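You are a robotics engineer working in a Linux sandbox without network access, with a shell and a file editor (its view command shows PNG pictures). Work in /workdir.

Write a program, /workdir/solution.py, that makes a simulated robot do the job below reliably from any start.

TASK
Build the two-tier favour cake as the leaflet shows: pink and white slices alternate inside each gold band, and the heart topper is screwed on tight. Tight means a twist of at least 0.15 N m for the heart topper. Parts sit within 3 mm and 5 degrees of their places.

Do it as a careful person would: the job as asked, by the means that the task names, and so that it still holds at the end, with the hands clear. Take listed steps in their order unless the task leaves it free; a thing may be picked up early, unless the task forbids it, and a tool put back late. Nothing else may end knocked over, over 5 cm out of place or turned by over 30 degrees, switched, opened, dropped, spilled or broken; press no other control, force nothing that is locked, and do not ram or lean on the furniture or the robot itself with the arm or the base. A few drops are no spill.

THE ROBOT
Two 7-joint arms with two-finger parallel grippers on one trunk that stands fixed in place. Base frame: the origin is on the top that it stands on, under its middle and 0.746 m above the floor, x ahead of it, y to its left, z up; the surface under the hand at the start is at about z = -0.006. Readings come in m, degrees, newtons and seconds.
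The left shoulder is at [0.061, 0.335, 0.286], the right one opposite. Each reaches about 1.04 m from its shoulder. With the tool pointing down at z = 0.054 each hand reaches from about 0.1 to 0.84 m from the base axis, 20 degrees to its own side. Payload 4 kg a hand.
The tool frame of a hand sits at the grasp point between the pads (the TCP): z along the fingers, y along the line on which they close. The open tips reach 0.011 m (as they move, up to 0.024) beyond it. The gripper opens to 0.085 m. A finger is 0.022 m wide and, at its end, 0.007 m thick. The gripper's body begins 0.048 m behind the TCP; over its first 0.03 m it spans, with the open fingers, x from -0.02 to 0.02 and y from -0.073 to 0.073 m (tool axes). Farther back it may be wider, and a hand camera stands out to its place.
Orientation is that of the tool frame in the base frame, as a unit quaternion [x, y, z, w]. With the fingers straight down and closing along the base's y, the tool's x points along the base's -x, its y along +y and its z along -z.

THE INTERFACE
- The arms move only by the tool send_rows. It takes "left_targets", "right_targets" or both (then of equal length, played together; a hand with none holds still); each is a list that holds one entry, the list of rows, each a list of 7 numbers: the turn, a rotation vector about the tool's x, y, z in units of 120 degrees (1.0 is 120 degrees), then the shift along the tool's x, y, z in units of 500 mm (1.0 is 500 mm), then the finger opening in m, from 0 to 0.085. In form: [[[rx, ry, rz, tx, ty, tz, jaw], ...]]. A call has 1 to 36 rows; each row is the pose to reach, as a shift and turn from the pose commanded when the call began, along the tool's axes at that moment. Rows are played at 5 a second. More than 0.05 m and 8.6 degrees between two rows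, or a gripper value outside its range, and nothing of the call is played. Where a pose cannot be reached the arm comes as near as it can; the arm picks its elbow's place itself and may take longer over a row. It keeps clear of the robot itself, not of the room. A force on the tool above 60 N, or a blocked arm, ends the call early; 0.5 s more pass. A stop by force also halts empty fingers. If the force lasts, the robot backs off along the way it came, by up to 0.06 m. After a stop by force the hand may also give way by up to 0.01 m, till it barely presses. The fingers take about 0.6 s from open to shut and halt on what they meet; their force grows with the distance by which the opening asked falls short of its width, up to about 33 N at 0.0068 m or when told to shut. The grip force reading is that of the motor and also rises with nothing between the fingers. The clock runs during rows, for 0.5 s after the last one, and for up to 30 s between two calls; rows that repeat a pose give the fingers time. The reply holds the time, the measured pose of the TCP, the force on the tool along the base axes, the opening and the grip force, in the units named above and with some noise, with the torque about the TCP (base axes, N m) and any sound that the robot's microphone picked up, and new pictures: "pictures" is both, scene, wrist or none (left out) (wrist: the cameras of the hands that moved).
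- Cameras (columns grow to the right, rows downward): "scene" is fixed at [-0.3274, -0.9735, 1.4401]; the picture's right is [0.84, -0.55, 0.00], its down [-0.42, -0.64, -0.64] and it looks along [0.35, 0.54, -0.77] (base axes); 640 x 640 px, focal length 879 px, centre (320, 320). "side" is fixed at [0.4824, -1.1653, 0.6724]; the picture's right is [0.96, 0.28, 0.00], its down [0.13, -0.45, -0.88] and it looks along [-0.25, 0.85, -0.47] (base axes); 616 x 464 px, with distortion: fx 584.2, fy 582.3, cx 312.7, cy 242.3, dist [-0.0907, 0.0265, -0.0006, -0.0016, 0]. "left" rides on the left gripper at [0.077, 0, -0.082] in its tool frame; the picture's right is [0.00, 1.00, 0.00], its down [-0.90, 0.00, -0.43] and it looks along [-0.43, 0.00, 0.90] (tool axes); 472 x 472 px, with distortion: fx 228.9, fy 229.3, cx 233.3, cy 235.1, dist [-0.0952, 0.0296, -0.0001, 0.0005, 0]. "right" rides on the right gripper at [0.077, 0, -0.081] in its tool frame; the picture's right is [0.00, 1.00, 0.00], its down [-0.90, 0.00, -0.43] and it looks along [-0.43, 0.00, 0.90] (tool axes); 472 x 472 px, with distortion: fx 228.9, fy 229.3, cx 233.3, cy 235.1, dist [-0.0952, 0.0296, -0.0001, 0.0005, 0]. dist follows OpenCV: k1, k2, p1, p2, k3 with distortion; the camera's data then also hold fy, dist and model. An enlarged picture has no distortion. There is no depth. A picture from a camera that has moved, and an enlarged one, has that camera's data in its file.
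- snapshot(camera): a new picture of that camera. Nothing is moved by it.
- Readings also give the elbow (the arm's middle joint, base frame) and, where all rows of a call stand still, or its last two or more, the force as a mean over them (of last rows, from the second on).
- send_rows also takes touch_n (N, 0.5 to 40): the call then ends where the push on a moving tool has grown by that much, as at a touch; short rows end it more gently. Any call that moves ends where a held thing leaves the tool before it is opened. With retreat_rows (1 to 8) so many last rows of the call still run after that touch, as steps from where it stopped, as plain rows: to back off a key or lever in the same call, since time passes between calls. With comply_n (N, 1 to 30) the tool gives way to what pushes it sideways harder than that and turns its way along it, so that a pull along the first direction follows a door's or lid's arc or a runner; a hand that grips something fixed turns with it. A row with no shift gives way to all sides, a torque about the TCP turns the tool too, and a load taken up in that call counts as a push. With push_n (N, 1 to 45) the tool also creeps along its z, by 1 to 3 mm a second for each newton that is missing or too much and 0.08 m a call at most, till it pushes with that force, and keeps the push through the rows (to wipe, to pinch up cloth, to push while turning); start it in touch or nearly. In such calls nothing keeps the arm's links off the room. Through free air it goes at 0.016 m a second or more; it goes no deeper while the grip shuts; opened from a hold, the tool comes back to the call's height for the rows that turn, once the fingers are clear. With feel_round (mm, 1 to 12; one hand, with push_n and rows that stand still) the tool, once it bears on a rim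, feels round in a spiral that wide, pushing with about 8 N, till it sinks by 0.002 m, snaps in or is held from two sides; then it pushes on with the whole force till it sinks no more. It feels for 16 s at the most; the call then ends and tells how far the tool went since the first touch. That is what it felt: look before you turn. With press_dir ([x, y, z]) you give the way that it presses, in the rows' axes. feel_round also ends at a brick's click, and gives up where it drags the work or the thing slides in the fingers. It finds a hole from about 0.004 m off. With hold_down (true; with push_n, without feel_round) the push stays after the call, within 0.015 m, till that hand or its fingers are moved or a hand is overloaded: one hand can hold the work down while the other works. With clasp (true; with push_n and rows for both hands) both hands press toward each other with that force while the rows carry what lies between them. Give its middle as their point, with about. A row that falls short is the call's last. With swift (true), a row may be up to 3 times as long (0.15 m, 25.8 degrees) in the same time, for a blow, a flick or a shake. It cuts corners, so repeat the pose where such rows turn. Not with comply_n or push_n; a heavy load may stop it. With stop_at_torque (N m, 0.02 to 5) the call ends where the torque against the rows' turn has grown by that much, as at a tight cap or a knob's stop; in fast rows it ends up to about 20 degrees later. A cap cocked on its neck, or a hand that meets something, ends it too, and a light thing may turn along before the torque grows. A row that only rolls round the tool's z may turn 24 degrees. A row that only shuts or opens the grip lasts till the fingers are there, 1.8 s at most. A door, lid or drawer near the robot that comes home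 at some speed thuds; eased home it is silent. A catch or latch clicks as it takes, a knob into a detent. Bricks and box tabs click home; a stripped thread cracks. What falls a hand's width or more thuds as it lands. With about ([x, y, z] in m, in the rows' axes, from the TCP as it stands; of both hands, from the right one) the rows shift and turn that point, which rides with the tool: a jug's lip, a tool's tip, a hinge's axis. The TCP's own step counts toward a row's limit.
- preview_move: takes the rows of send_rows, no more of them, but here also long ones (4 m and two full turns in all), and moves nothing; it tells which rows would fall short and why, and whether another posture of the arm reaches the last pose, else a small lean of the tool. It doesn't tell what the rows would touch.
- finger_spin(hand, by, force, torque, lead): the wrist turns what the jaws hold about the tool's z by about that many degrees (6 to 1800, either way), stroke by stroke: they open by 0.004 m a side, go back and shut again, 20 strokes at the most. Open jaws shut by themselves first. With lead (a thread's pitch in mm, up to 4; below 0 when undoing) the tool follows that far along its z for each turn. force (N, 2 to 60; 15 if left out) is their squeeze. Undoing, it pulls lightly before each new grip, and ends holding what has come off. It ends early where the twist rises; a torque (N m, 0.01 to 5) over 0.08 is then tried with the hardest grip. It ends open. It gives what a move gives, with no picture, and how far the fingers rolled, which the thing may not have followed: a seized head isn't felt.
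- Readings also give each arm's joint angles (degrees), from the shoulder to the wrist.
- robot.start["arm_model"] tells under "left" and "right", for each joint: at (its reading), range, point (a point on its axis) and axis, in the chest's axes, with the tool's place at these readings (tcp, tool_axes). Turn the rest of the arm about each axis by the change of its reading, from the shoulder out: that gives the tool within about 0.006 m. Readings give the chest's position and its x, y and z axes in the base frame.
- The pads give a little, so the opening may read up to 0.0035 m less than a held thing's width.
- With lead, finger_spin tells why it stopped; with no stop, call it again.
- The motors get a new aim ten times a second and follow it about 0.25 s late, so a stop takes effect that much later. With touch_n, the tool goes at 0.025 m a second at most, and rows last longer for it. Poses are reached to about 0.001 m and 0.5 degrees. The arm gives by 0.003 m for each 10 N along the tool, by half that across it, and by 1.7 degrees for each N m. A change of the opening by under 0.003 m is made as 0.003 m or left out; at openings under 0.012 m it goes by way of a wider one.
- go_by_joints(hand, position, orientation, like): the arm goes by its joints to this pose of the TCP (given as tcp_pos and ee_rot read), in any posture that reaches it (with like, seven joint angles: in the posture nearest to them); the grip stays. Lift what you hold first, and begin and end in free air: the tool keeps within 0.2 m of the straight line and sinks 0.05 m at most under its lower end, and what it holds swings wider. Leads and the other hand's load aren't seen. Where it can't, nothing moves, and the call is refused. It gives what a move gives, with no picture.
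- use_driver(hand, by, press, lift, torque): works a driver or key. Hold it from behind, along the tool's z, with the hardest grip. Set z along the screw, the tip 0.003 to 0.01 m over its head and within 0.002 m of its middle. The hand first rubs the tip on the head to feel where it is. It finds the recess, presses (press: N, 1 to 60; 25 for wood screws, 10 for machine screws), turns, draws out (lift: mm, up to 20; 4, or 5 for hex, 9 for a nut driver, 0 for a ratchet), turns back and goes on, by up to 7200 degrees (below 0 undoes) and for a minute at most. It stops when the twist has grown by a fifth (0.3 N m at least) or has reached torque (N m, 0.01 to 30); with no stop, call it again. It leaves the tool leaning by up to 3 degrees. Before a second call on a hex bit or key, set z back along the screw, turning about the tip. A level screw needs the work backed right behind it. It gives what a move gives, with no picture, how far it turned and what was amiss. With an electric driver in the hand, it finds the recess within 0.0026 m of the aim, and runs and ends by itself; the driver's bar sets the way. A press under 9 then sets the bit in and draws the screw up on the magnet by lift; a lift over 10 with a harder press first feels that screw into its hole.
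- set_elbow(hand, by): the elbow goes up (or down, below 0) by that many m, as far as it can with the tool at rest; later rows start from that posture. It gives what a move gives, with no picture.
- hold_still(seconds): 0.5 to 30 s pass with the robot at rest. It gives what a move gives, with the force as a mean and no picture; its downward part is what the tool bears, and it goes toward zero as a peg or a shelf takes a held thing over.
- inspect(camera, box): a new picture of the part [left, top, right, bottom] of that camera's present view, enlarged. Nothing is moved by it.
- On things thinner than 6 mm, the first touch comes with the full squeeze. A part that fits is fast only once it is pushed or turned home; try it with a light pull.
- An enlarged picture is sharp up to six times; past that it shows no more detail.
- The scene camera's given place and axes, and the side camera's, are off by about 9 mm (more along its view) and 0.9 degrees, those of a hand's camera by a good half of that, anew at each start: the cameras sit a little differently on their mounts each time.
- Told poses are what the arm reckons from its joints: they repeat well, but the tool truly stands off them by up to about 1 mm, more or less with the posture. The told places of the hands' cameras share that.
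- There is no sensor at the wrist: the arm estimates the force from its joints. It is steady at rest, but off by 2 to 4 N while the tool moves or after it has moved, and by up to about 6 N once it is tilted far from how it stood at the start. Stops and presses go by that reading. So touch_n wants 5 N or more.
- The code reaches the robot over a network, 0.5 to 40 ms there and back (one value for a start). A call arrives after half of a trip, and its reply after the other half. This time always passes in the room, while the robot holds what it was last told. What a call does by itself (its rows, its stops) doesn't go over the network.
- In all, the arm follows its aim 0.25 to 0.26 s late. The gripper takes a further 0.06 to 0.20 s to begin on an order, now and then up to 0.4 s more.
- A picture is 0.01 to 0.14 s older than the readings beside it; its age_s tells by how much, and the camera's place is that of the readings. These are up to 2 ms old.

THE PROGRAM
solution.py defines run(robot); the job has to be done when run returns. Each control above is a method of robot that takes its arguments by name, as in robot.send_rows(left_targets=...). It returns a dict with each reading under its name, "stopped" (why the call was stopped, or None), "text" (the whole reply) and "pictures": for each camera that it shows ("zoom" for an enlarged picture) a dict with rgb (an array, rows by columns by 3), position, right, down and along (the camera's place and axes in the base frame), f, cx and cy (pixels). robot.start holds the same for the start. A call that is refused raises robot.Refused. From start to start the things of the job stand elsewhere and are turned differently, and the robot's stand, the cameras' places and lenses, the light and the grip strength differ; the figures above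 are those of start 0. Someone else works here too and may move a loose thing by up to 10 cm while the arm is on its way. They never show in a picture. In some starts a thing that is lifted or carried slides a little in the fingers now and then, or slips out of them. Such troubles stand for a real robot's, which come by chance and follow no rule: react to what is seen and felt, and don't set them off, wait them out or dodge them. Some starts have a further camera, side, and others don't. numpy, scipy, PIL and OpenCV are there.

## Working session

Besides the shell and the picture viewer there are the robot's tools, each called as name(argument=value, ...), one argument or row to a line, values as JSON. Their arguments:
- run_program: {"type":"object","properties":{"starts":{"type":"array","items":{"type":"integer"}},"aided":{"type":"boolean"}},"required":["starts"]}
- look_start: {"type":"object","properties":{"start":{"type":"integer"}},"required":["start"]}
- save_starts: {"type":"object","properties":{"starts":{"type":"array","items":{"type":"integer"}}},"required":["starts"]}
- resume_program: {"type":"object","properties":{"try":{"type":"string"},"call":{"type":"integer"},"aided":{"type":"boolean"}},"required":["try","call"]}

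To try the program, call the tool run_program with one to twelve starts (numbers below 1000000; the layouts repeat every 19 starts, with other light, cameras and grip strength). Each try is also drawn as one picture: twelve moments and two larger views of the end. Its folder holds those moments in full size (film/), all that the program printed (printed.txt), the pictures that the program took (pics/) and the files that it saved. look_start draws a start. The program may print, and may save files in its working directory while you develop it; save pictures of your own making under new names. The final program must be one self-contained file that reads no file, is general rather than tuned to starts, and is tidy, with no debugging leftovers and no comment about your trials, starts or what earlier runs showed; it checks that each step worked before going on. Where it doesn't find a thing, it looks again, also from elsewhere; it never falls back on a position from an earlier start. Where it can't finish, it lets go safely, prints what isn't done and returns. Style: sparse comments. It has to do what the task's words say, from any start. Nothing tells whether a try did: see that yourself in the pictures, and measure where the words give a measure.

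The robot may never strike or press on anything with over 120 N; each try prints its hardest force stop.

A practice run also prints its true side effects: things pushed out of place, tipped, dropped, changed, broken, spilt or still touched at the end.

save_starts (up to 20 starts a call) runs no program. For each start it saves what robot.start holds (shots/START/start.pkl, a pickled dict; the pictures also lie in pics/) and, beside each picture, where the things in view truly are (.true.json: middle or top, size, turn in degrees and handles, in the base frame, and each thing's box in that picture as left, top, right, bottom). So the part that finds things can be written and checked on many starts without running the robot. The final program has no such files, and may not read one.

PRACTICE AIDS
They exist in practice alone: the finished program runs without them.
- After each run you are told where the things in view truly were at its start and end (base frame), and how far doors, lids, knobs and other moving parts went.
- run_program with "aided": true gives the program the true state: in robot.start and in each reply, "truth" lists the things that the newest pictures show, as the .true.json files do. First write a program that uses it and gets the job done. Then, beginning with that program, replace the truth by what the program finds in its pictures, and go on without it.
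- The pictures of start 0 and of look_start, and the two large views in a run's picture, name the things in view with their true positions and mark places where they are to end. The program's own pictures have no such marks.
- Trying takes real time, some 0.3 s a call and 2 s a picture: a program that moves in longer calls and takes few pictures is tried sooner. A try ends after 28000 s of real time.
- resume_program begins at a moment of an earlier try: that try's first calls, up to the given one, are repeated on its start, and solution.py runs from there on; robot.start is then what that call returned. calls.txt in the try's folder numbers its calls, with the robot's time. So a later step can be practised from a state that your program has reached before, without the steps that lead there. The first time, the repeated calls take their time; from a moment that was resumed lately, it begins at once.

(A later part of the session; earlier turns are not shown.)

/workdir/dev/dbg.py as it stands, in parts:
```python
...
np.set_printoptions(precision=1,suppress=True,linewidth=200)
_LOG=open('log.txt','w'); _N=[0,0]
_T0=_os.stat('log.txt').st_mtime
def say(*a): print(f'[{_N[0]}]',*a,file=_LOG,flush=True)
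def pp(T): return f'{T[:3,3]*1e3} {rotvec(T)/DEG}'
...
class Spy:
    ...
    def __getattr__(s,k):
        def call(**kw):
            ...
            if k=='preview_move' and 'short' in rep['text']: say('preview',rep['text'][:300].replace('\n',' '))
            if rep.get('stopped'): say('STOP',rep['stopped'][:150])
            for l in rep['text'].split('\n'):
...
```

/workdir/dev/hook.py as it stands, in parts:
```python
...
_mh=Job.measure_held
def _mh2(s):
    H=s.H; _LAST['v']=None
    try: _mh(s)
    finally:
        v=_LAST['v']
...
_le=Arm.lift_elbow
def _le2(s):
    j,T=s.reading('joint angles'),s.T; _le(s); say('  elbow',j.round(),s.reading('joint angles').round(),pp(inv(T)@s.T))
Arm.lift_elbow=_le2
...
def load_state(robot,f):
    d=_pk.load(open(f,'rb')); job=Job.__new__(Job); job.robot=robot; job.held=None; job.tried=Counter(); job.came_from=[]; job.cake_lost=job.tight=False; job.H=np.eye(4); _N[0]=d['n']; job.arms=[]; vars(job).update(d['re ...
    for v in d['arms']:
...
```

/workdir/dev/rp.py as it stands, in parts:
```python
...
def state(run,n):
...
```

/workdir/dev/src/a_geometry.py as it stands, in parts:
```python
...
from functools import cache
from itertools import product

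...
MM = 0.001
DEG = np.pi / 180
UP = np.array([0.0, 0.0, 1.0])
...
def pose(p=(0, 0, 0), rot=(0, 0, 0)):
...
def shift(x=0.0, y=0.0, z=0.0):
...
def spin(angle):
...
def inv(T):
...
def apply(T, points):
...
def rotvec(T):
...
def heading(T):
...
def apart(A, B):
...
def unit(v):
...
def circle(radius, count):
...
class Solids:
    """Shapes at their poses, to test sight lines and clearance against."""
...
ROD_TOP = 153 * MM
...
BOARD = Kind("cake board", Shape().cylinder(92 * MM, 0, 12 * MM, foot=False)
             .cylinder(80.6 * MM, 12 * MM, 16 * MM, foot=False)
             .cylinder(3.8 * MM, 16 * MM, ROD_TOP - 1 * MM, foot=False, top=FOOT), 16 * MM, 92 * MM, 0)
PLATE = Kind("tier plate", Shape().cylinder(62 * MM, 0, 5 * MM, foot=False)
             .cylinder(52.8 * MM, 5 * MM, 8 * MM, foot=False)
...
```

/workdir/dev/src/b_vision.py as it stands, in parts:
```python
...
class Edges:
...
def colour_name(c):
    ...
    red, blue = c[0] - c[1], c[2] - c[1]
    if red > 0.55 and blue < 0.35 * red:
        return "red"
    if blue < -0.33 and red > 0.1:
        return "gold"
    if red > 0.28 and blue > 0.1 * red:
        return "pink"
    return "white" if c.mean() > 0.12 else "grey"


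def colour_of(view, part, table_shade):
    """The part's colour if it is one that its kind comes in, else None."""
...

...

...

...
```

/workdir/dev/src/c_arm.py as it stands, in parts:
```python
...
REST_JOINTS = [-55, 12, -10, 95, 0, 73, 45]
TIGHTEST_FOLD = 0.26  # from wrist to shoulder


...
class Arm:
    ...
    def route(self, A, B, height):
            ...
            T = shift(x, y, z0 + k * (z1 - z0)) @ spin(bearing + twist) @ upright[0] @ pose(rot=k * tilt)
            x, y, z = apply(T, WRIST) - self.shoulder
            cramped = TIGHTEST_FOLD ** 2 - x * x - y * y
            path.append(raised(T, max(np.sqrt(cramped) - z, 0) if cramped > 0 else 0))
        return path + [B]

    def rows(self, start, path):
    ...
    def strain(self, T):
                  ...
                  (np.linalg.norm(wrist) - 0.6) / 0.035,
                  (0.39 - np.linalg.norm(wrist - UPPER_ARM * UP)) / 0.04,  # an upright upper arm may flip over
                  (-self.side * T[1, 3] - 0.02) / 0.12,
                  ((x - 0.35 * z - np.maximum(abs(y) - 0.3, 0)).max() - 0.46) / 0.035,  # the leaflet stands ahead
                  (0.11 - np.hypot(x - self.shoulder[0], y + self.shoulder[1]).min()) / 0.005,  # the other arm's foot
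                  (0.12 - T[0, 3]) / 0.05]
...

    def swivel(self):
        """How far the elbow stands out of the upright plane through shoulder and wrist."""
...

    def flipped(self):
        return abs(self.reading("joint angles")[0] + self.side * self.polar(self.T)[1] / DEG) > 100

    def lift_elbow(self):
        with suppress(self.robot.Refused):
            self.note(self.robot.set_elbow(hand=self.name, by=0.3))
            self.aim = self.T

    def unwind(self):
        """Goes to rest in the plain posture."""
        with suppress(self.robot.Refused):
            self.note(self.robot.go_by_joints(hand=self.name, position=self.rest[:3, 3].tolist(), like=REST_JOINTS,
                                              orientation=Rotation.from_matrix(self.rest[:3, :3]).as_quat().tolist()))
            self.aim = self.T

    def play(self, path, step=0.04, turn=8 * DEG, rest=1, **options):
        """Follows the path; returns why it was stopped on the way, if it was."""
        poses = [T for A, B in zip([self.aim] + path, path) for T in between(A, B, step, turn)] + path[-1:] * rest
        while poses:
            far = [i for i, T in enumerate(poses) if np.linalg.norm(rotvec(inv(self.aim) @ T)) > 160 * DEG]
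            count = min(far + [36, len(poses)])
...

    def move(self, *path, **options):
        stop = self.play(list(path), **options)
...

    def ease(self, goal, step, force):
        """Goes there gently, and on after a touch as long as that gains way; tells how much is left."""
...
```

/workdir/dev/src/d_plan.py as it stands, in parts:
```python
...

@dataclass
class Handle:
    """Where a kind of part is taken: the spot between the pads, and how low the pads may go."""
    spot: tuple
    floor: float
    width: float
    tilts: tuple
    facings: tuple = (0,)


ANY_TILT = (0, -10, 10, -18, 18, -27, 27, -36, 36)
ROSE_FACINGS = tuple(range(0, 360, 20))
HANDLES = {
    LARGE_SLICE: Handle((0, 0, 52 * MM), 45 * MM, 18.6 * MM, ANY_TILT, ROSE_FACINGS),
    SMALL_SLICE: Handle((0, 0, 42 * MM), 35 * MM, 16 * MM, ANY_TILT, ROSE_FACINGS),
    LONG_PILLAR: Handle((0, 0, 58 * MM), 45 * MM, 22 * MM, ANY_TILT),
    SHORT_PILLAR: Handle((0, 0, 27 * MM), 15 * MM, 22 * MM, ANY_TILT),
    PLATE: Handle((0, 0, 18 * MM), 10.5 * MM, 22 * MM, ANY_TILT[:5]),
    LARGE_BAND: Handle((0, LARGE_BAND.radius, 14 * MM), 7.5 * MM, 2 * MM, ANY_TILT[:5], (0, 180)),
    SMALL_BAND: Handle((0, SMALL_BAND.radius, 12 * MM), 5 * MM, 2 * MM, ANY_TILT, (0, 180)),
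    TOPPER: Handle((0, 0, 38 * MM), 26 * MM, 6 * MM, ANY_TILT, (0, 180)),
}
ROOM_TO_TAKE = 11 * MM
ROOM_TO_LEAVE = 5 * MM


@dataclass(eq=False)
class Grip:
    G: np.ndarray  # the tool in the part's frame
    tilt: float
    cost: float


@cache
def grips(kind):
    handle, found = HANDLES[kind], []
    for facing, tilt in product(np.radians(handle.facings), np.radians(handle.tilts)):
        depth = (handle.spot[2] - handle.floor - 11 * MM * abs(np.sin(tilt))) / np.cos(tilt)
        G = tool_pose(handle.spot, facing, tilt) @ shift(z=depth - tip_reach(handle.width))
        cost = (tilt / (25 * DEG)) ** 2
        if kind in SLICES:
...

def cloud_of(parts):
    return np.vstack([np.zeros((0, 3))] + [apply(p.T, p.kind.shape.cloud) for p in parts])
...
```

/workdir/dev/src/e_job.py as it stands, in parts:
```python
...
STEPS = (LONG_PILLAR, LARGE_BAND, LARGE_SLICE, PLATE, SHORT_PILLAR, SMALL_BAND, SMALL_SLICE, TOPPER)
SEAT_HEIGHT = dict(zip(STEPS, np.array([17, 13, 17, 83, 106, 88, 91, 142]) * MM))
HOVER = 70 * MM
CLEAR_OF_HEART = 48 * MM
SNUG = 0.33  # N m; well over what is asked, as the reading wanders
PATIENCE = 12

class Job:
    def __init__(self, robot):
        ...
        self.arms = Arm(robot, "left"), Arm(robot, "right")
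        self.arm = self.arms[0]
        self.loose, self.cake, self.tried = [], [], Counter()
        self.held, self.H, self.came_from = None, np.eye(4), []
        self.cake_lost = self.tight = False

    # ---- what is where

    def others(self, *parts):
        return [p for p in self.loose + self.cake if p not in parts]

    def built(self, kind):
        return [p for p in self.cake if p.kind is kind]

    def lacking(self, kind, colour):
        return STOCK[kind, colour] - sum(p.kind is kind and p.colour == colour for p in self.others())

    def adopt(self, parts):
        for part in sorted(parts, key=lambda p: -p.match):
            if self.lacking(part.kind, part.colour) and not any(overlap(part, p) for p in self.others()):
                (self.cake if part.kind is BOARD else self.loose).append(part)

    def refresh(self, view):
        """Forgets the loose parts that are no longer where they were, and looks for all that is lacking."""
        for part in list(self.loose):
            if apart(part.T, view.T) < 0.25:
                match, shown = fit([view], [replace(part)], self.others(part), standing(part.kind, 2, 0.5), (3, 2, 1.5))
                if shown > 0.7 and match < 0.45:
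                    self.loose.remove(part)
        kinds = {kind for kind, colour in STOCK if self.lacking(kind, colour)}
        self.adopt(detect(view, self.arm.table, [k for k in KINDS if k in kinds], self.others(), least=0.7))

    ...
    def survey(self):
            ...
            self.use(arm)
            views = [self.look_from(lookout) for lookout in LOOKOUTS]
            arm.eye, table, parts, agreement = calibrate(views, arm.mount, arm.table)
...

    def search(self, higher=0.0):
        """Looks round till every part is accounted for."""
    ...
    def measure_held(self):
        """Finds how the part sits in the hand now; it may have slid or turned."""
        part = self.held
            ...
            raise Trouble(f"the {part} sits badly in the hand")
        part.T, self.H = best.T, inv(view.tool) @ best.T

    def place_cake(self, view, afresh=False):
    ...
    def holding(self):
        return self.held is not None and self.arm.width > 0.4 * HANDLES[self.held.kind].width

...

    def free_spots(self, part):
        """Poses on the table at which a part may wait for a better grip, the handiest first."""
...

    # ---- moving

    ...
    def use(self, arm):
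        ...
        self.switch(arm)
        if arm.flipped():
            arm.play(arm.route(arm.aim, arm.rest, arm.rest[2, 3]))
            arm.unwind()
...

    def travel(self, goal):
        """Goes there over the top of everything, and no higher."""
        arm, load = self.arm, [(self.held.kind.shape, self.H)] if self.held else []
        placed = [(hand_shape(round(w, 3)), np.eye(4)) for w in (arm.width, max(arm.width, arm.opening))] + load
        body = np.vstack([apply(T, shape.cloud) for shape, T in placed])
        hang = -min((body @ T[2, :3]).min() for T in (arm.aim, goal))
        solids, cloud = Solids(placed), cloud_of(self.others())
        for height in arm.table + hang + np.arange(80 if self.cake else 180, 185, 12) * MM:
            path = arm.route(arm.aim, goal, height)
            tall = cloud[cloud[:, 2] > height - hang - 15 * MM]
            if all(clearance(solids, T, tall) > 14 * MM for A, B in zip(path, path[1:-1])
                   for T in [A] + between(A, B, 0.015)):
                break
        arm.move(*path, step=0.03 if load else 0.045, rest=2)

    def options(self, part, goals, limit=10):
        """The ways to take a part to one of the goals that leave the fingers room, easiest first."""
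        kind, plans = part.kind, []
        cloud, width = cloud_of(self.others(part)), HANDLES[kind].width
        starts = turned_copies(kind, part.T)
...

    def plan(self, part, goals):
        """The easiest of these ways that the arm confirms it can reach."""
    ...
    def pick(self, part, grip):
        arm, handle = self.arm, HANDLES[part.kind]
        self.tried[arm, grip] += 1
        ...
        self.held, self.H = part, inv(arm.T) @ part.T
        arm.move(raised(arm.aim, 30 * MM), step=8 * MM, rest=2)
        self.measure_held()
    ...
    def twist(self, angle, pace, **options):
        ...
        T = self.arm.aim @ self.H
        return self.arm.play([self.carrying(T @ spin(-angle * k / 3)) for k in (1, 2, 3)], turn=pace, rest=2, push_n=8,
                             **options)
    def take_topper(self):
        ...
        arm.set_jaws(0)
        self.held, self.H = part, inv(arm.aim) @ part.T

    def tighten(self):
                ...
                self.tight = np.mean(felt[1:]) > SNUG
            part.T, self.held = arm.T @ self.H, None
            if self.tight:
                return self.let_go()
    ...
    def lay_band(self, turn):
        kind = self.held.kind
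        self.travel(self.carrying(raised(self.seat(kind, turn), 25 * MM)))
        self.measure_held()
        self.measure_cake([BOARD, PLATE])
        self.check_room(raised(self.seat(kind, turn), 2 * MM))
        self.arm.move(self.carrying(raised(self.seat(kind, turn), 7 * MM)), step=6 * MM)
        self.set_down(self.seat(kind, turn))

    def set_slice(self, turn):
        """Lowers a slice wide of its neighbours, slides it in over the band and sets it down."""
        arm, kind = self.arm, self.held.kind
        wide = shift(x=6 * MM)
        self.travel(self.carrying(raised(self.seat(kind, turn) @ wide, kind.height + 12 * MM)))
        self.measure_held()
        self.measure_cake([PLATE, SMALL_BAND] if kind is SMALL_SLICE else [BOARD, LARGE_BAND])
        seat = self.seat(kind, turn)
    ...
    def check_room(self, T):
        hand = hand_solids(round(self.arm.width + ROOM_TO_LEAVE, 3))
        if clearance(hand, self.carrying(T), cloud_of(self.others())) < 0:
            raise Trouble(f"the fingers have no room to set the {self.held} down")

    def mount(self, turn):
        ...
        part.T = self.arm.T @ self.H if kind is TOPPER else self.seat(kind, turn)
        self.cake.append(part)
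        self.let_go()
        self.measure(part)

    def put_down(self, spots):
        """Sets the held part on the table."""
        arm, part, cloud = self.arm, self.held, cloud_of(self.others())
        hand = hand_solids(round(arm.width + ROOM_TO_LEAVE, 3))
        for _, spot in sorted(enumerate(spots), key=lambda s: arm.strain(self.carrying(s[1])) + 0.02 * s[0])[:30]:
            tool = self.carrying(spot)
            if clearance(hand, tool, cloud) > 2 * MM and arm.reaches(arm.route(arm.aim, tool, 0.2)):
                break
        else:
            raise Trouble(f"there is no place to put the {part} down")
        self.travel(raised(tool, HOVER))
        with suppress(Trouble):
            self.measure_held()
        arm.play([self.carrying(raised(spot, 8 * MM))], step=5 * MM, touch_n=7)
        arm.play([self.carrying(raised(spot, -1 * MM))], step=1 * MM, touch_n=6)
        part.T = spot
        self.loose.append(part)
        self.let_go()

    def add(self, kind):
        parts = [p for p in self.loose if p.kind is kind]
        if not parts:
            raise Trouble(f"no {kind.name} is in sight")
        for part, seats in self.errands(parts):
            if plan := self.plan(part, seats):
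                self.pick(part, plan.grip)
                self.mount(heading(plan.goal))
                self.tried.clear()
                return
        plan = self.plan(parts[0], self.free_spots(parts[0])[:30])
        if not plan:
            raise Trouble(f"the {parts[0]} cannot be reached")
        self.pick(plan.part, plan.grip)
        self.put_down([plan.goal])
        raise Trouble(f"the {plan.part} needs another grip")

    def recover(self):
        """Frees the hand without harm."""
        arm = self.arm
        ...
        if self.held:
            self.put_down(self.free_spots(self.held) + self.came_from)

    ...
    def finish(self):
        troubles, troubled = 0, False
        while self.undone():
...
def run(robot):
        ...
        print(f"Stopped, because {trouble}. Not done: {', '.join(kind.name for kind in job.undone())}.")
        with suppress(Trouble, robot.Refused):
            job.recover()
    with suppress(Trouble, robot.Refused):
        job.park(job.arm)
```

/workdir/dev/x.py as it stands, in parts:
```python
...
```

View /tmp/m.png

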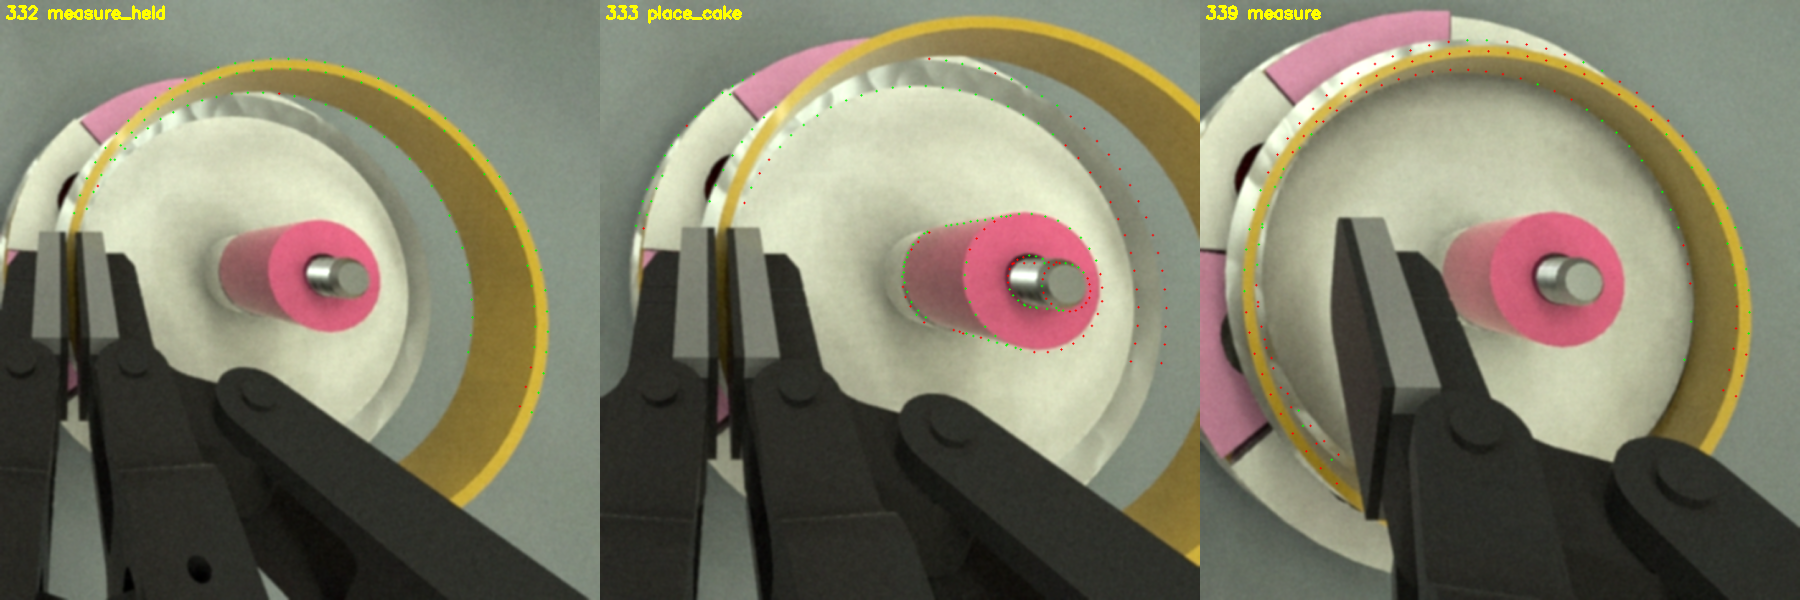

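```bash
cd /workdir/dev; cp -r src src_024
python - <<'E'
def sub(f,*pairs):
    s=open('src/'+f).read()
    for a,b in pairs:
        if isinstance(a,tuple): i=s.index(a[0]); j=s.index(a[1],i) if a[1] else len(s); s=s[:i]+b+s[j:]
        else: assert a in s,a; s=s.replace(a,b)
    open('src/'+f,'w').write(s)
import inspect
open('ed.py','w').write('''def sub(f,*pairs):
    f='/workdir/dev/'+(f if f in('hook.py','dbg.py','rp.py','x.py') else 'src/'+f); s=open(f).read()
    for a,b in pairs:
        if isinstance(a,tuple): i=s.index(a[0]); j=s.index(a[1],i) if a[1] else len(s); s=s[:i]+b+s[j:]
        else: assert a in s,a; s=s.replace(a,b)
    open(f,'w').write(s)
''')
sub('b_vision.py',
(("    if red > 0.55 and blue <","def colour_of"),'''    if red > 0.55 and blue < 0.35 * red:
        return "red"
    if blue < -0.15 and red > 0.05 and red - blue > 0.27:
        return "gold"
    if red > 0.28 and blue > 0.1 * red:
        return "pink"
    return "white" if c.mean() > 0.04 else "grey"


'''))
sub('c_arm.py',
(("            x, y, z = apply(T, WRIST) - self.shoulder\n            cramped","        return path + [B]"),'''            out, across, z = apply(spin(-bearing), apply(T, WRIST) - self.shoulder)
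            cramped = max(TIGHTEST_FOLD ** 2 - z ** 2, NO_FLIP ** 2 - (UPPER_ARM - z) ** 2) - across ** 2
            wider = max(np.sqrt(cramped) - out, 0) if cramped > 0 and 0 < k < 1 else 0
            path.append(shift(wider * np.cos(bearing), wider * np.sin(bearing)) @ T)
'''),
("TIGHTEST_FOLD = 0.26  # from wrist to shoulder\n","TIGHTEST_FOLD = 0.26  # from the wrist to the shoulder\nNO_FLIP = 0.35  # from the wrist to an elbow straight over the shoulder, where the arm may flip round\n"),
("(0.39 - np.linalg.norm(wrist - UPPER_ARM * UP)) / 0.04,  # an upright upper arm may flip over","(NO_FLIP + 0.03 - np.linalg.norm(wrist - UPPER_ARM * UP)) / 0.03,"),
("(0.11 - np.hypot(x - self.shoulder[0], y + self.shoulder[1]).min()) / 0.005,  # the other arm's foot","(0.095 - np.hypot(x - self.shoulder[0], abs(y) - abs(self.shoulder[1])).min()) / 0.005,"),
(("    def swivel","    def play"),'''    def flipped(self):
        return abs(self.reading("joint angles")[0] + self.side * self.polar(self.T)[1] / DEG) > 100

    def lift_elbow(self):
        """Brings the elbow back toward the upright plane through shoulder and wrist."""
        across = unit(np.cross(UP, apply(self.T, WRIST) - self.shoulder))
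        if abs((self.reading("elbow") - self.shoulder) @ across) > 0.07:
            with suppress(self.robot.Refused):
                self.note(self.robot.set_elbow(hand=self.name, by=0.3))
                self.aim = self.T

    def unwind(self):
        """Goes to rest, and there into the plain posture."""
        self.play(self.route(self.aim, self.rest, self.rest[2, 3]), step=0.03)
        with suppress(self.robot.Refused):
            self.note(self.robot.go_by_joints(hand=self.name, position=self.rest[:3, 3].tolist(), like=REST_JOINTS,
                                              orientation=Rotation.from_matrix(self.rest[:3, :3]).as_quat().tolist()))
            self.aim = self.T

'''))
sub('d_plan.py',
(("@dataclass\nclass Handle","def cloud_of"),'''@dataclass
class Handle:
    """Where a kind of part is taken: its width there, how low the pads may go, and how far aside."""
    width: float
    floor: float
    tilts: tuple
    facings: tuple = (0,)
    aside: float = 0.0
    cost: float = 0.0


TILTS = (0, -10, 10, -18, 18, -27, 27, -36, 36, -45, 45, -54, 54)
ROSE_FACINGS = tuple(np.arange(16) * 22.5)
HANDLES = {
    LARGE_SLICE: [Handle(18.6 * MM, 45 * MM, TILTS[:11], ROSE_FACINGS)],
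    SMALL_SLICE: [Handle(16 * MM, 35 * MM, TILTS[:11], ROSE_FACINGS)],
    LONG_PILLAR: [Handle(23 * MM, 45 * MM, TILTS)],
    SHORT_PILLAR: [Handle(23 * MM, 15 * MM, TILTS)],
    PLATE: [Handle(23 * MM, 10.5 * MM, TILTS[:7])],
    LARGE_BAND: [Handle(2 * MM, 7.5 * MM, TILTS[:5], (0, 180), LARGE_BAND.radius)],
    SMALL_BAND: [Handle(2 * MM, 5 * MM, TILTS[:11], (0, 180), SMALL_BAND.radius)],
    TOPPER: [Handle(6 * MM, 26 * MM, TILTS, (0, 180)), Handle(34 * MM, 28 * MM, TILTS[1:], (90, 270), cost=1)],
}
ROOM_TO_TAKE = 11 * MM
ROOM_TO_LEAVE = 5 * MM


@dataclass(eq=False)
class Grip:
    G: np.ndarray  # the tool in the part's frame
    width: float
    tilt: float
    cost: float


@cache
def grips(kind):
    """The hand tilts about the pad's lowest corner, which moves in under the handle as it does."""
    found = []
    for handle in HANDLES[kind]:
        for facing, tilt in product(np.radians(handle.facings), np.radians(handle.tilts)):
            corner = np.sign(tilt) * 11 * MM
            G = (tool_pose((0, handle.aside, handle.floor), facing) @ pose((11.5 * MM * tilt - corner, 0, 0), (0, tilt, 0))
                 @ shift(corner, 0, -tip_reach(handle.width)))
            cost = handle.cost + min((tilt / (25 * DEG)) ** 2, 4)
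            if kind in SLICES:
                G = shift(x=3 * MM * np.cos(facing) ** 2 * max(1 - abs(tilt) / (30 * DEG), 0)) @ G
                cost += 2.5 * np.sin(facing) ** 2 + 0.5 * (np.cos(facing) < 0)
            found.append(Grip(G, handle.width, tilt, cost))
    return found


'''))
sub('e_job.py',
("[17, 13, 17, 83, 106, 88, 91, 142]","[17, 13.5, 17, 83, 106, 87, 90, 142]"),
("SNUG = 0.33","SNUG = 0.3"),("PATIENCE = 12","PATIENCE = 9"),("push_n=8","push_n=13"),
("self.held, self.H, self.came_from = None, np.eye(4), []","self.held, self.H, self.held_width, self.came_from = None, np.eye(4), 0.0, []"),
("self.cake_lost = self.tight = False","self.cake_lost, self.tight, self.tries, self.flaws = False, False, 0, []"),
(("    def adopt","    def refresh"),'''    def adopt(self, parts):
        """Takes the parts into account; where that makes one too many, the least certain goes."""
        for part in sorted(parts, key=lambda p: -p.match):
            group = self.cake if part.kind is BOARD else self.loose
            if not any(overlap(part, p) for p in self.others()):
                group.append(part)
                if self.lacking(part.kind, part.colour) < 0:
                    group.remove(min((p for p in group if str(p) == str(part)), key=lambda p: p.match - 0.05 * (p is part)))

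'''),
("        kinds = {kind for kind, colour in STOCK if self.lacking(kind, colour)}\n","        kinds = {kind for kind, colour in STOCK if self.lacking(kind, colour)} | {p.kind for p in self.loose if p.match < 0.8}\n"),
(("            views = [self.look_from(lookout) for","    def search"),'''            views = []
            for higher in (0, 0.03):
                views += [self.look_from(lookout, higher) for lookout in LOOKOUTS]
                arm.eye, table, parts, agreement = calibrate(views, arm.mount, arm.table)
                if agreement > 0.6:
                    break
            if agreement < 0.45:
                raise Trouble(f"the {arm.name} camera could not be calibrated")
            self.set_level(table - arm.table)
            arm.table = table
            self.adopt([p for p in parts if p.match > 0.7])
            for view in views:
                self.refresh(view)

'''),
('''        """Finds how the part sits in the hand now; it may have slid or turned."""''','''        """Finds how the part sits in the hand now; tells whether it has slid."""'''),
("        part.T, self.H = best.T, inv(view.tool) @ best.T\n","""        slide = inv(view.tool @ self.H) @ best.T
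        part.T, self.H = best.T, inv(view.tool) @ best.T
        return np.linalg.norm(slide[:3, 3]) > 1.8 * MM or np.linalg.norm(rotvec(slide)) > 1.8 * DEG

    def bring(self, T):
        \"\"\"Carries the held part to T, and sees that it is there.\"\"\"
        self.travel(self.carrying(T))
        for _ in range(3):
            if not self.measure_held():
                break
            self.arm.move(self.carrying(T), step=6 * MM, turn=3 * DEG)
"""),
("        self.travel(self.carrying(raised(self.seat(kind, turn), 25 * MM)))\n        self.measure_held()\n","        self.bring(raised(self.seat(kind, turn), 25 * MM))\n"),
("        self.travel(self.carrying(raised(self.seat(kind, turn) @ wide, kind.height + 12 * MM)))\n        self.measure_held()\n","        self.bring(raised(self.seat(kind, turn) @ wide, kind.height + 12 * MM))\n"),
("0.4 * HANDLES[self.held.kind].width","0.4 * self.held_width"),
(("    def free_spots","    # ---- moving"),'''    def free_spots(self, part, goals, rest=np.eye(4)):
        """Poses on the table at which a part may wait for a better grip: those from which the goals are handiest."""
        others, solids = self.others(part), Solids([(part.kind.shape, rest)])
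        cloud, places = cloud_of(others), []
        for x, y in product(np.arange(0.14, 0.41, 0.02), np.arange(-0.44, 0.45, 0.02)):
            T = shift(x, y, self.arm.table)
            if x + part.kind.radius < 0.44 and not any(overlap(replace(part, T=T), p) for p in others):
                gap = min(clearance(solids, T @ spin(a), cloud) for a in np.arange(8) * 45 * DEG)
                strain = min(arm.strain(tool_pose((x, y, 0.1), arm.polar(T)[1])) for arm in self.arms)
                places += [(strain + apart(T, part.T) - 30 * min(gap, 40 * MM), T)] * bool(gap > 6 * MM)
        chosen = []
        for _, T in sorted(places, key=lambda place: place[0]):
            chosen += [T] * all(apart(T, other) > 50 * MM for other in chosen)
        spots = [T @ spin(a) @ rest for T in chosen[:6] for a in np.arange(12) * 30 * DEG]
        return sorted(spots, key=lambda T: round(self.effort(replace(part, T=T), goals), 1))[:30]

'''),
(("        if arm.flipped():\n            arm.play","    def travel"),'''        arm.unwind() if arm.flipped() else arm.lift_elbow()

'''),
('''    def travel(self, goal):
        """Goes there over the top of everything, and no higher."""
''','''    def travel(self, goal):
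        """Goes there; if the arm flips round on the way, it is set right and goes once more."""
        arm, step = self.arm, 0.03 if self.held else 0.045
        stop = arm.play(self.way_to(goal), step=step, rest=2)
        if not stop and arm.flipped() and abs(arm.reading("joint angles")[0]) > 140:
            arm.aim = arm.T
            arm.unwind()
            stop = arm.play(self.way_to(goal), step=step, rest=2)
        arm.expect(goal, stop)

    def way_to(self, goal):
        """A path over the top of everything, and no higher."""
'''),
("        arm.move(*path, step=0.03 if load else 0.045, rest=2)\n","        return path\n"),
(("        cloud, width = cloud_of(self.others(part)), HANDLES","    def plan("),'''        cloud, starts = cloud_of(self.others(part)), turned_copies(kind, part.T)
        to_cake = goals[0][2, 3] > self.arm.table + 10 * MM and apart(goals[0], self.cake[0].T) < BOARD.radius
        carry = goals[0][2, 3] + HOVER if kind in SLICES or not to_cake else self.arm.table + ROD_TOP + 15 * MM

        def ends(arm, grip, poses, room):
            """The poses at which the hand fits with that grip, each with the strain of it."""
            tools = [(T @ grip.G, T) for T in poses]
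            strains = [(max(arm.strain(raised(tool, z)) for z in (0, max(carry - T[2, 3], HOVER))), tool, T)
                       for tool, T in tools if tool[2, 2] < -0.55 and abs(tool[2, 1]) < 0.3]
            fitting = ((strain, T) for strain, tool, T in sorted(strains, key=lambda s: s[0])
                       if strain < 10 and self.fits(grip.width + room, tool, cloud))
            return list(islice(fitting, 4))

        # Grips are looked at from the cheapest on, and only as far as plans are asked for.
        ways = [(grip.cost + 0.2 * (arm is not self.arm) + 0.4 * self.tried[arm, grip], arm, grip)
                for arm, grip in product(self.arms, grips(kind)) if not (kind is TOPPER and to_cake and grip.tilt)]
        for cost, arm, grip in sorted(ways, key=lambda way: way[0]) + [(np.inf, None, None)]:
            plans.sort(key=lambda plan: plan.cost)
            while plans and plans[0].cost <= min(cost, HOPELESS):
                yield plans.pop(0)
            if takes := arm and ends(arm, grip, starts, ROOM_TO_TAKE):
                plans += [Plan(cost + a + b, arm, grip, part, start, goal)
                          for (a, start), (b, goal) in product(takes, ends(arm, grip, goals, ROOM_TO_LEAVE))]

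    def fits(self, opening, tool, cloud, gap=1.5 * MM):
        """Whether the hand keeps clear of the table and of these points."""
        opening = round(opening, 3)
        return (apply(tool, hand_shape(opening).cloud)[:, 2].min() > self.arm.table + gap
                and clearance(hand_solids(opening), tool, cloud) > gap)

    def effort(self, part, goals):
        return next((plan.cost for plan in self.options(part, goals)), HOPELESS)

'''),
("def options(self, part, goals, limit=10)","def options(self, part, goals)"),("PATIENCE = 9","HOPELESS = 14\nPATIENCE = 9"),
(("        arm, handle = self.arm, HANDLES[part.kind]","        self.came_from ="),'''        arm = self.arm
        self.tried[arm, grip] += 1
        arm.opening = grip.width + ROOM_TO_TAKE
        self.travel(raised(part.T @ grip.G, HOVER))
        self.refresh(arm.view())
        if part not in self.loose:
            raise Trouble(f"the {part} has been moved")
        self.measure(part, 4)
        tips = apply(part.T @ grip.G, hand_shape(grip.width).cloud[:8 * 4])
        fingertips = apply(part.T @ grip.G, [(x, 0, tip_reach(grip.width)) for x in (-11 * MM, 11 * MM)])
        across = (part.T @ grip.G)[:3, 1]
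        clear = (cloud_of([part])[:, 2].max() - fingertips[:, 2].min()) * (UP - across * across[2])
        arm.move(shift(*clear + 4 * MM * UP) @ part.T @ grip.G, step=0.02, rest=2)
        self.measure(part)
        arm.move(shift(*clear) @ part.T @ grip.G, part.T @ grip.G, step=4 * MM, touch_n=8)
        arm.set_jaws(0)
        if abs(arm.width - grip.width) > 3.5 * MM:
            raise Trouble(f"the fingers missed the {part}")
'''),
("        tips = apply(part.T @ grip.G, hand_shape(grip.width).cloud[:8 * 4])\n",""),
(("        self.came_from =","        arm.move(raised(arm.aim, 30 * MM), step=8"),'''        self.loose.remove(part)
        self.held, self.H, self.held_width, self.came_from = part, inv(arm.T) @ part.T, grip.width, [part.T]
'''),
("        self.held, self.H = part, inv(arm.aim) @ part.T\n","        self.H = inv(arm.aim) @ part.T\n"),
("            part.T, self.held = arm.T @ self.H, None\n","            part.T = arm.T @ self.H\n"),
("""        self.set_down(self.seat(kind, turn))
""","""        self.set_down(self.seat(kind, turn))
        down = self.arm.aim  # a band that has caught on the disc drops over it when it is moved about
        self.arm.play([shift(x, y) @ down for x, y in circle(1.2 * MM, 8)] + [down], step=0.7 * MM, touch_n=12)
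"""),
(("        hand = hand_solids(round(self.arm.width","            raise Trouble(f\"the fingers have no"),"        if not self.fits(self.arm.width + ROOM_TO_LEAVE, self.carrying(T), cloud_of(self.others()), 0):\n"),
("""        self.cake.append(part)
        self.let_go()
        self.measure(part)
""","""        self.cake.append(part)
        self.let_go()
        self.check_seat(part, turn)

    def check_seat(self, part, turn):
        \"\"\"A part that is not in its place counts as loose again, and so is set anew.\"\"\"
        kind = part.kind
        self.loose.append(self.cake.pop())
        with suppress(Trouble):
            if kind in BANDS:
                self.measure_cake([BOARD, PLATE])
        self.measure(part, rise=0.1 if kind in SLICES else 0.8)
        off = inv(self.seat(kind, turn)) @ part.T
        aside, above = np.linalg.norm(off[:2, 3]) / MM, off[2, 3] / MM
        amiss = (above > 9 or aside > 4 if kind is TOPPER else aside > 1.2 and above > 1.3 if kind in BANDS
                 else aside > 2.3 or above > 4 or abs(heading(off)) > 3.5 * DEG)
        if amiss and (self.tries < 4 or kind is TOPPER):
            raise Trouble(f"the {part} is not in its place")
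        self.flaws += [f"the {part} sits {aside:.1f} mm off its place"] * bool(amiss)
        self.cake.append(self.loose.pop())
"""),
("        hand = hand_solids(round(arm.width + ROOM_TO_LEAVE, 3))\n",""),
("clearance(hand, tool, cloud) > 2 * MM and","self.fits(arm.width + ROOM_TO_LEAVE, tool, cloud) and"),
("0.02 * s[0])[:30]:","0.02 * s[0]):"),
(("    def add(self","    def recover"),'''    def add(self, kind):
        """Puts one more part of that kind on the cake, or at least where that will be easier."""
        parts = [p for p in self.loose if p.kind is kind]
        parts = [p for p in parts if apart(p.T, self.cake[0].T) < BOARD.radius] or parts
        if not parts:
            raise Trouble(f"no {kind.name} is in sight")
        for part, seats in self.errands(parts):
            if plan := self.plan(part, seats):
                self.pick(part, plan.grip)
                return self.mount(heading(plan.goal))
        part = parts[0]
        spots = self.free_spots(part, self.free_seats(kind, part.colour))
        plan = spots and self.plan(part, spots)
        if not plan:
            raise Trouble(f"the {part} cannot be reached")
        self.pick(part, plan.grip)
        self.put_down([plan.goal])

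'''),
("self.free_spots(self.held) +","self.free_spots(self.held, self.free_seats(self.held.kind, self.held.colour)) +"),
(("        troubles, troubled = 0, False","\n\ndef run"),'''        trouble, most = not self.cake, 0
        while self.undone():
            if len(self.cake) > most:
                most, self.tries, self.tried = len(self.cake), 0, Counter()
            self.tries += 1
            if self.tries > PATIENCE:
                raise Trouble(trouble or f"no grip was found for the {self.undone()[0].name}")
            try:
                if trouble:
                    self.recover()
                    self.search(self.tries % 2 * 0.03)
                if not self.cake:
                    raise Trouble("no cake board is in sight")
                self.tighten() if self.built(TOPPER) else self.add(self.undone()[0])
                trouble = None
            except Trouble as error:
                trouble = str(error)
'''),
("    with suppress(Trouble, robot.Refused):\n        job.park(job.arm)\n","    with suppress(Trouble, robot.Refused):\n        job.park(job.arm)\n    for flaw in job.flaws:\n        print(f\"Not right: {flaw}.\")\n"),
)
sub('c_arm.py',
(("    def move(self","    def ease"),'''    def expect(self, goal, stop):
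        if stop or np.linalg.norm(self.T[:3, 3] - goal[:3, 3]) > 6 * MM:
            self.aim = self.T
            raise Trouble(f"the {self.name} hand did not get there ({stop or 'out of reach'})")

    def move(self, *path, **options):
        self.expect(path[-1], self.play(list(path), **options))

'''))
sub('a_geometry.py',("from itertools import product","from itertools import islice, product"))
s=open('hook.py').read()
s=s.replace("    try: _mh(s)\n","    try: return _mh(s)\n").replace("job.cake_lost=job.tight=False;","job.cake_lost=job.tight=False; job.tries=0; job.flaws=[]; job.held_width=0;")
s=s.replace("_le(s); say('  elbow',j.round(),s.reading('joint angles').round(),pp(inv(T)@s.T))","n=_N[0]; _le(s); n!=_N[0] and say('  elbow',j.round(),s.reading('joint angles').round())")
open('hook.py','w').write(s)
s=open('dbg.py').read()
s=s.replace("            if rep.get('stopped')","            if k=='send_rows': h='left' if 'left_targets' in kw else 'right'; print(_N[0],h,rep[h+'_tcp_pos'],rep[h+'_joint angles'],file=_JL,flush=True)\n            if rep.get('stopped')").replace("_N=[0,0]","_N=[0,0]; _JL=open('joints.txt','w')")
open('dbg.py','w').write(s)
E
cat > tp.py <<'E'
"""offline planner over the surveyed states of a batch: tp.py 024 [starts]"""
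exec(open('/workdir/dev/rp.py').read()); import time
for d in sorted(glob.glob(f'/workdir/runs/{sys.argv[1]}_start*')):
    run=os.path.basename(d)
    if sys.argv[2:] and run.split('start')[1] not in sys.argv[2:]: continue
    job=state(run,min(int(os.path.basename(f)[5:-4]) for f in glob.glob(d+'/state*.pkl'))); job.tight=True; out=[]; t=time.time()
    for _ in range(30):
        ks=[k for k in job.undone() if any(p.kind is k for p in job.loose)]
        if not ks: break
        kind=ks[0]; parts=[p for p in job.loose if p.kind is kind]; tag=''.join(w[0] for w in kind.name.split())
        for part,seats in job.errands(parts):
            if pl:=next(job.options(part,seats),None): job.loose.remove(part); job.cake.append(part); break
        else:
            part=parts[0]; pl=next(job.options(part,job.free_spots(part,job.free_seats(kind,part.colour))),None); tag='RELAY'+tag
            if not pl: out.append('NONE'+tag); break
            tag+=str((pl.goal[:2,3]*100).round())+str(round(pl.grip.width*1e3))
        part.T=pl.goal; job.switch(pl.arm)
        if pl.cost>2.5 or len(tag)>2: out.append(f'{tag}:{pl.arm.name[0]}{round(pl.grip.tilt/DEG)}={pl.cost:.1f}')
    print(run[4:],round(time.time()-t),*out)
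E
export OMP_NUM_THREADS=1; python build.py dbg.py hook.py; (timeout 550 python tp.py 024 4 5 7 8 10 11 > a.txt 2>&1 &) ; timeout 550 python tp.py 024 12 13 14 15 16 18; sleep 10; cat a.txt
```

```text
1582 lines
start12 4 ss:l10=3.1
start13 6 RELAYht[ 36. -36.]34:r-27=2.2
start14 7 ls:l-36=2.6 ss:r-10=3.6 ss:r-36=2.8 RELAYht[ 40. -44.]6:r-27=1.2
start15 6 RELAYht[ 36. -36.]34:r-18=1.5
start16 5 ht:l0=5.6
start18 5 ht:l0=8.1
start10 6 ls:r10=2.9 ss:l18=4.9 RELAYht[ 36. -36.]6:r-27=1.3 ht:r0=2.5
start11 7 ss:l10=4.6 ss:r-36=3.3 RELAYht[ 40. -44.]6:r-10=0.2
start4 8 ls:l-36=3.8 ss:r10=6.4 RELAYht[ 40. -44.]6:r-18=0.5 ht:r0=4.2
start5 7 ss:r-36=4.3 RELAYht[ 36. -36.]6:r36=2.1
start7 7 ss:r-45=3.3 RELAYht[ 14. -10.]6:r-27=1.2
start8 7 ls:l-36=2.6 sp:r54=4.3 ss:l-10=4.2 RELAYht[ 36. -34.]34:r-36=3.3
```

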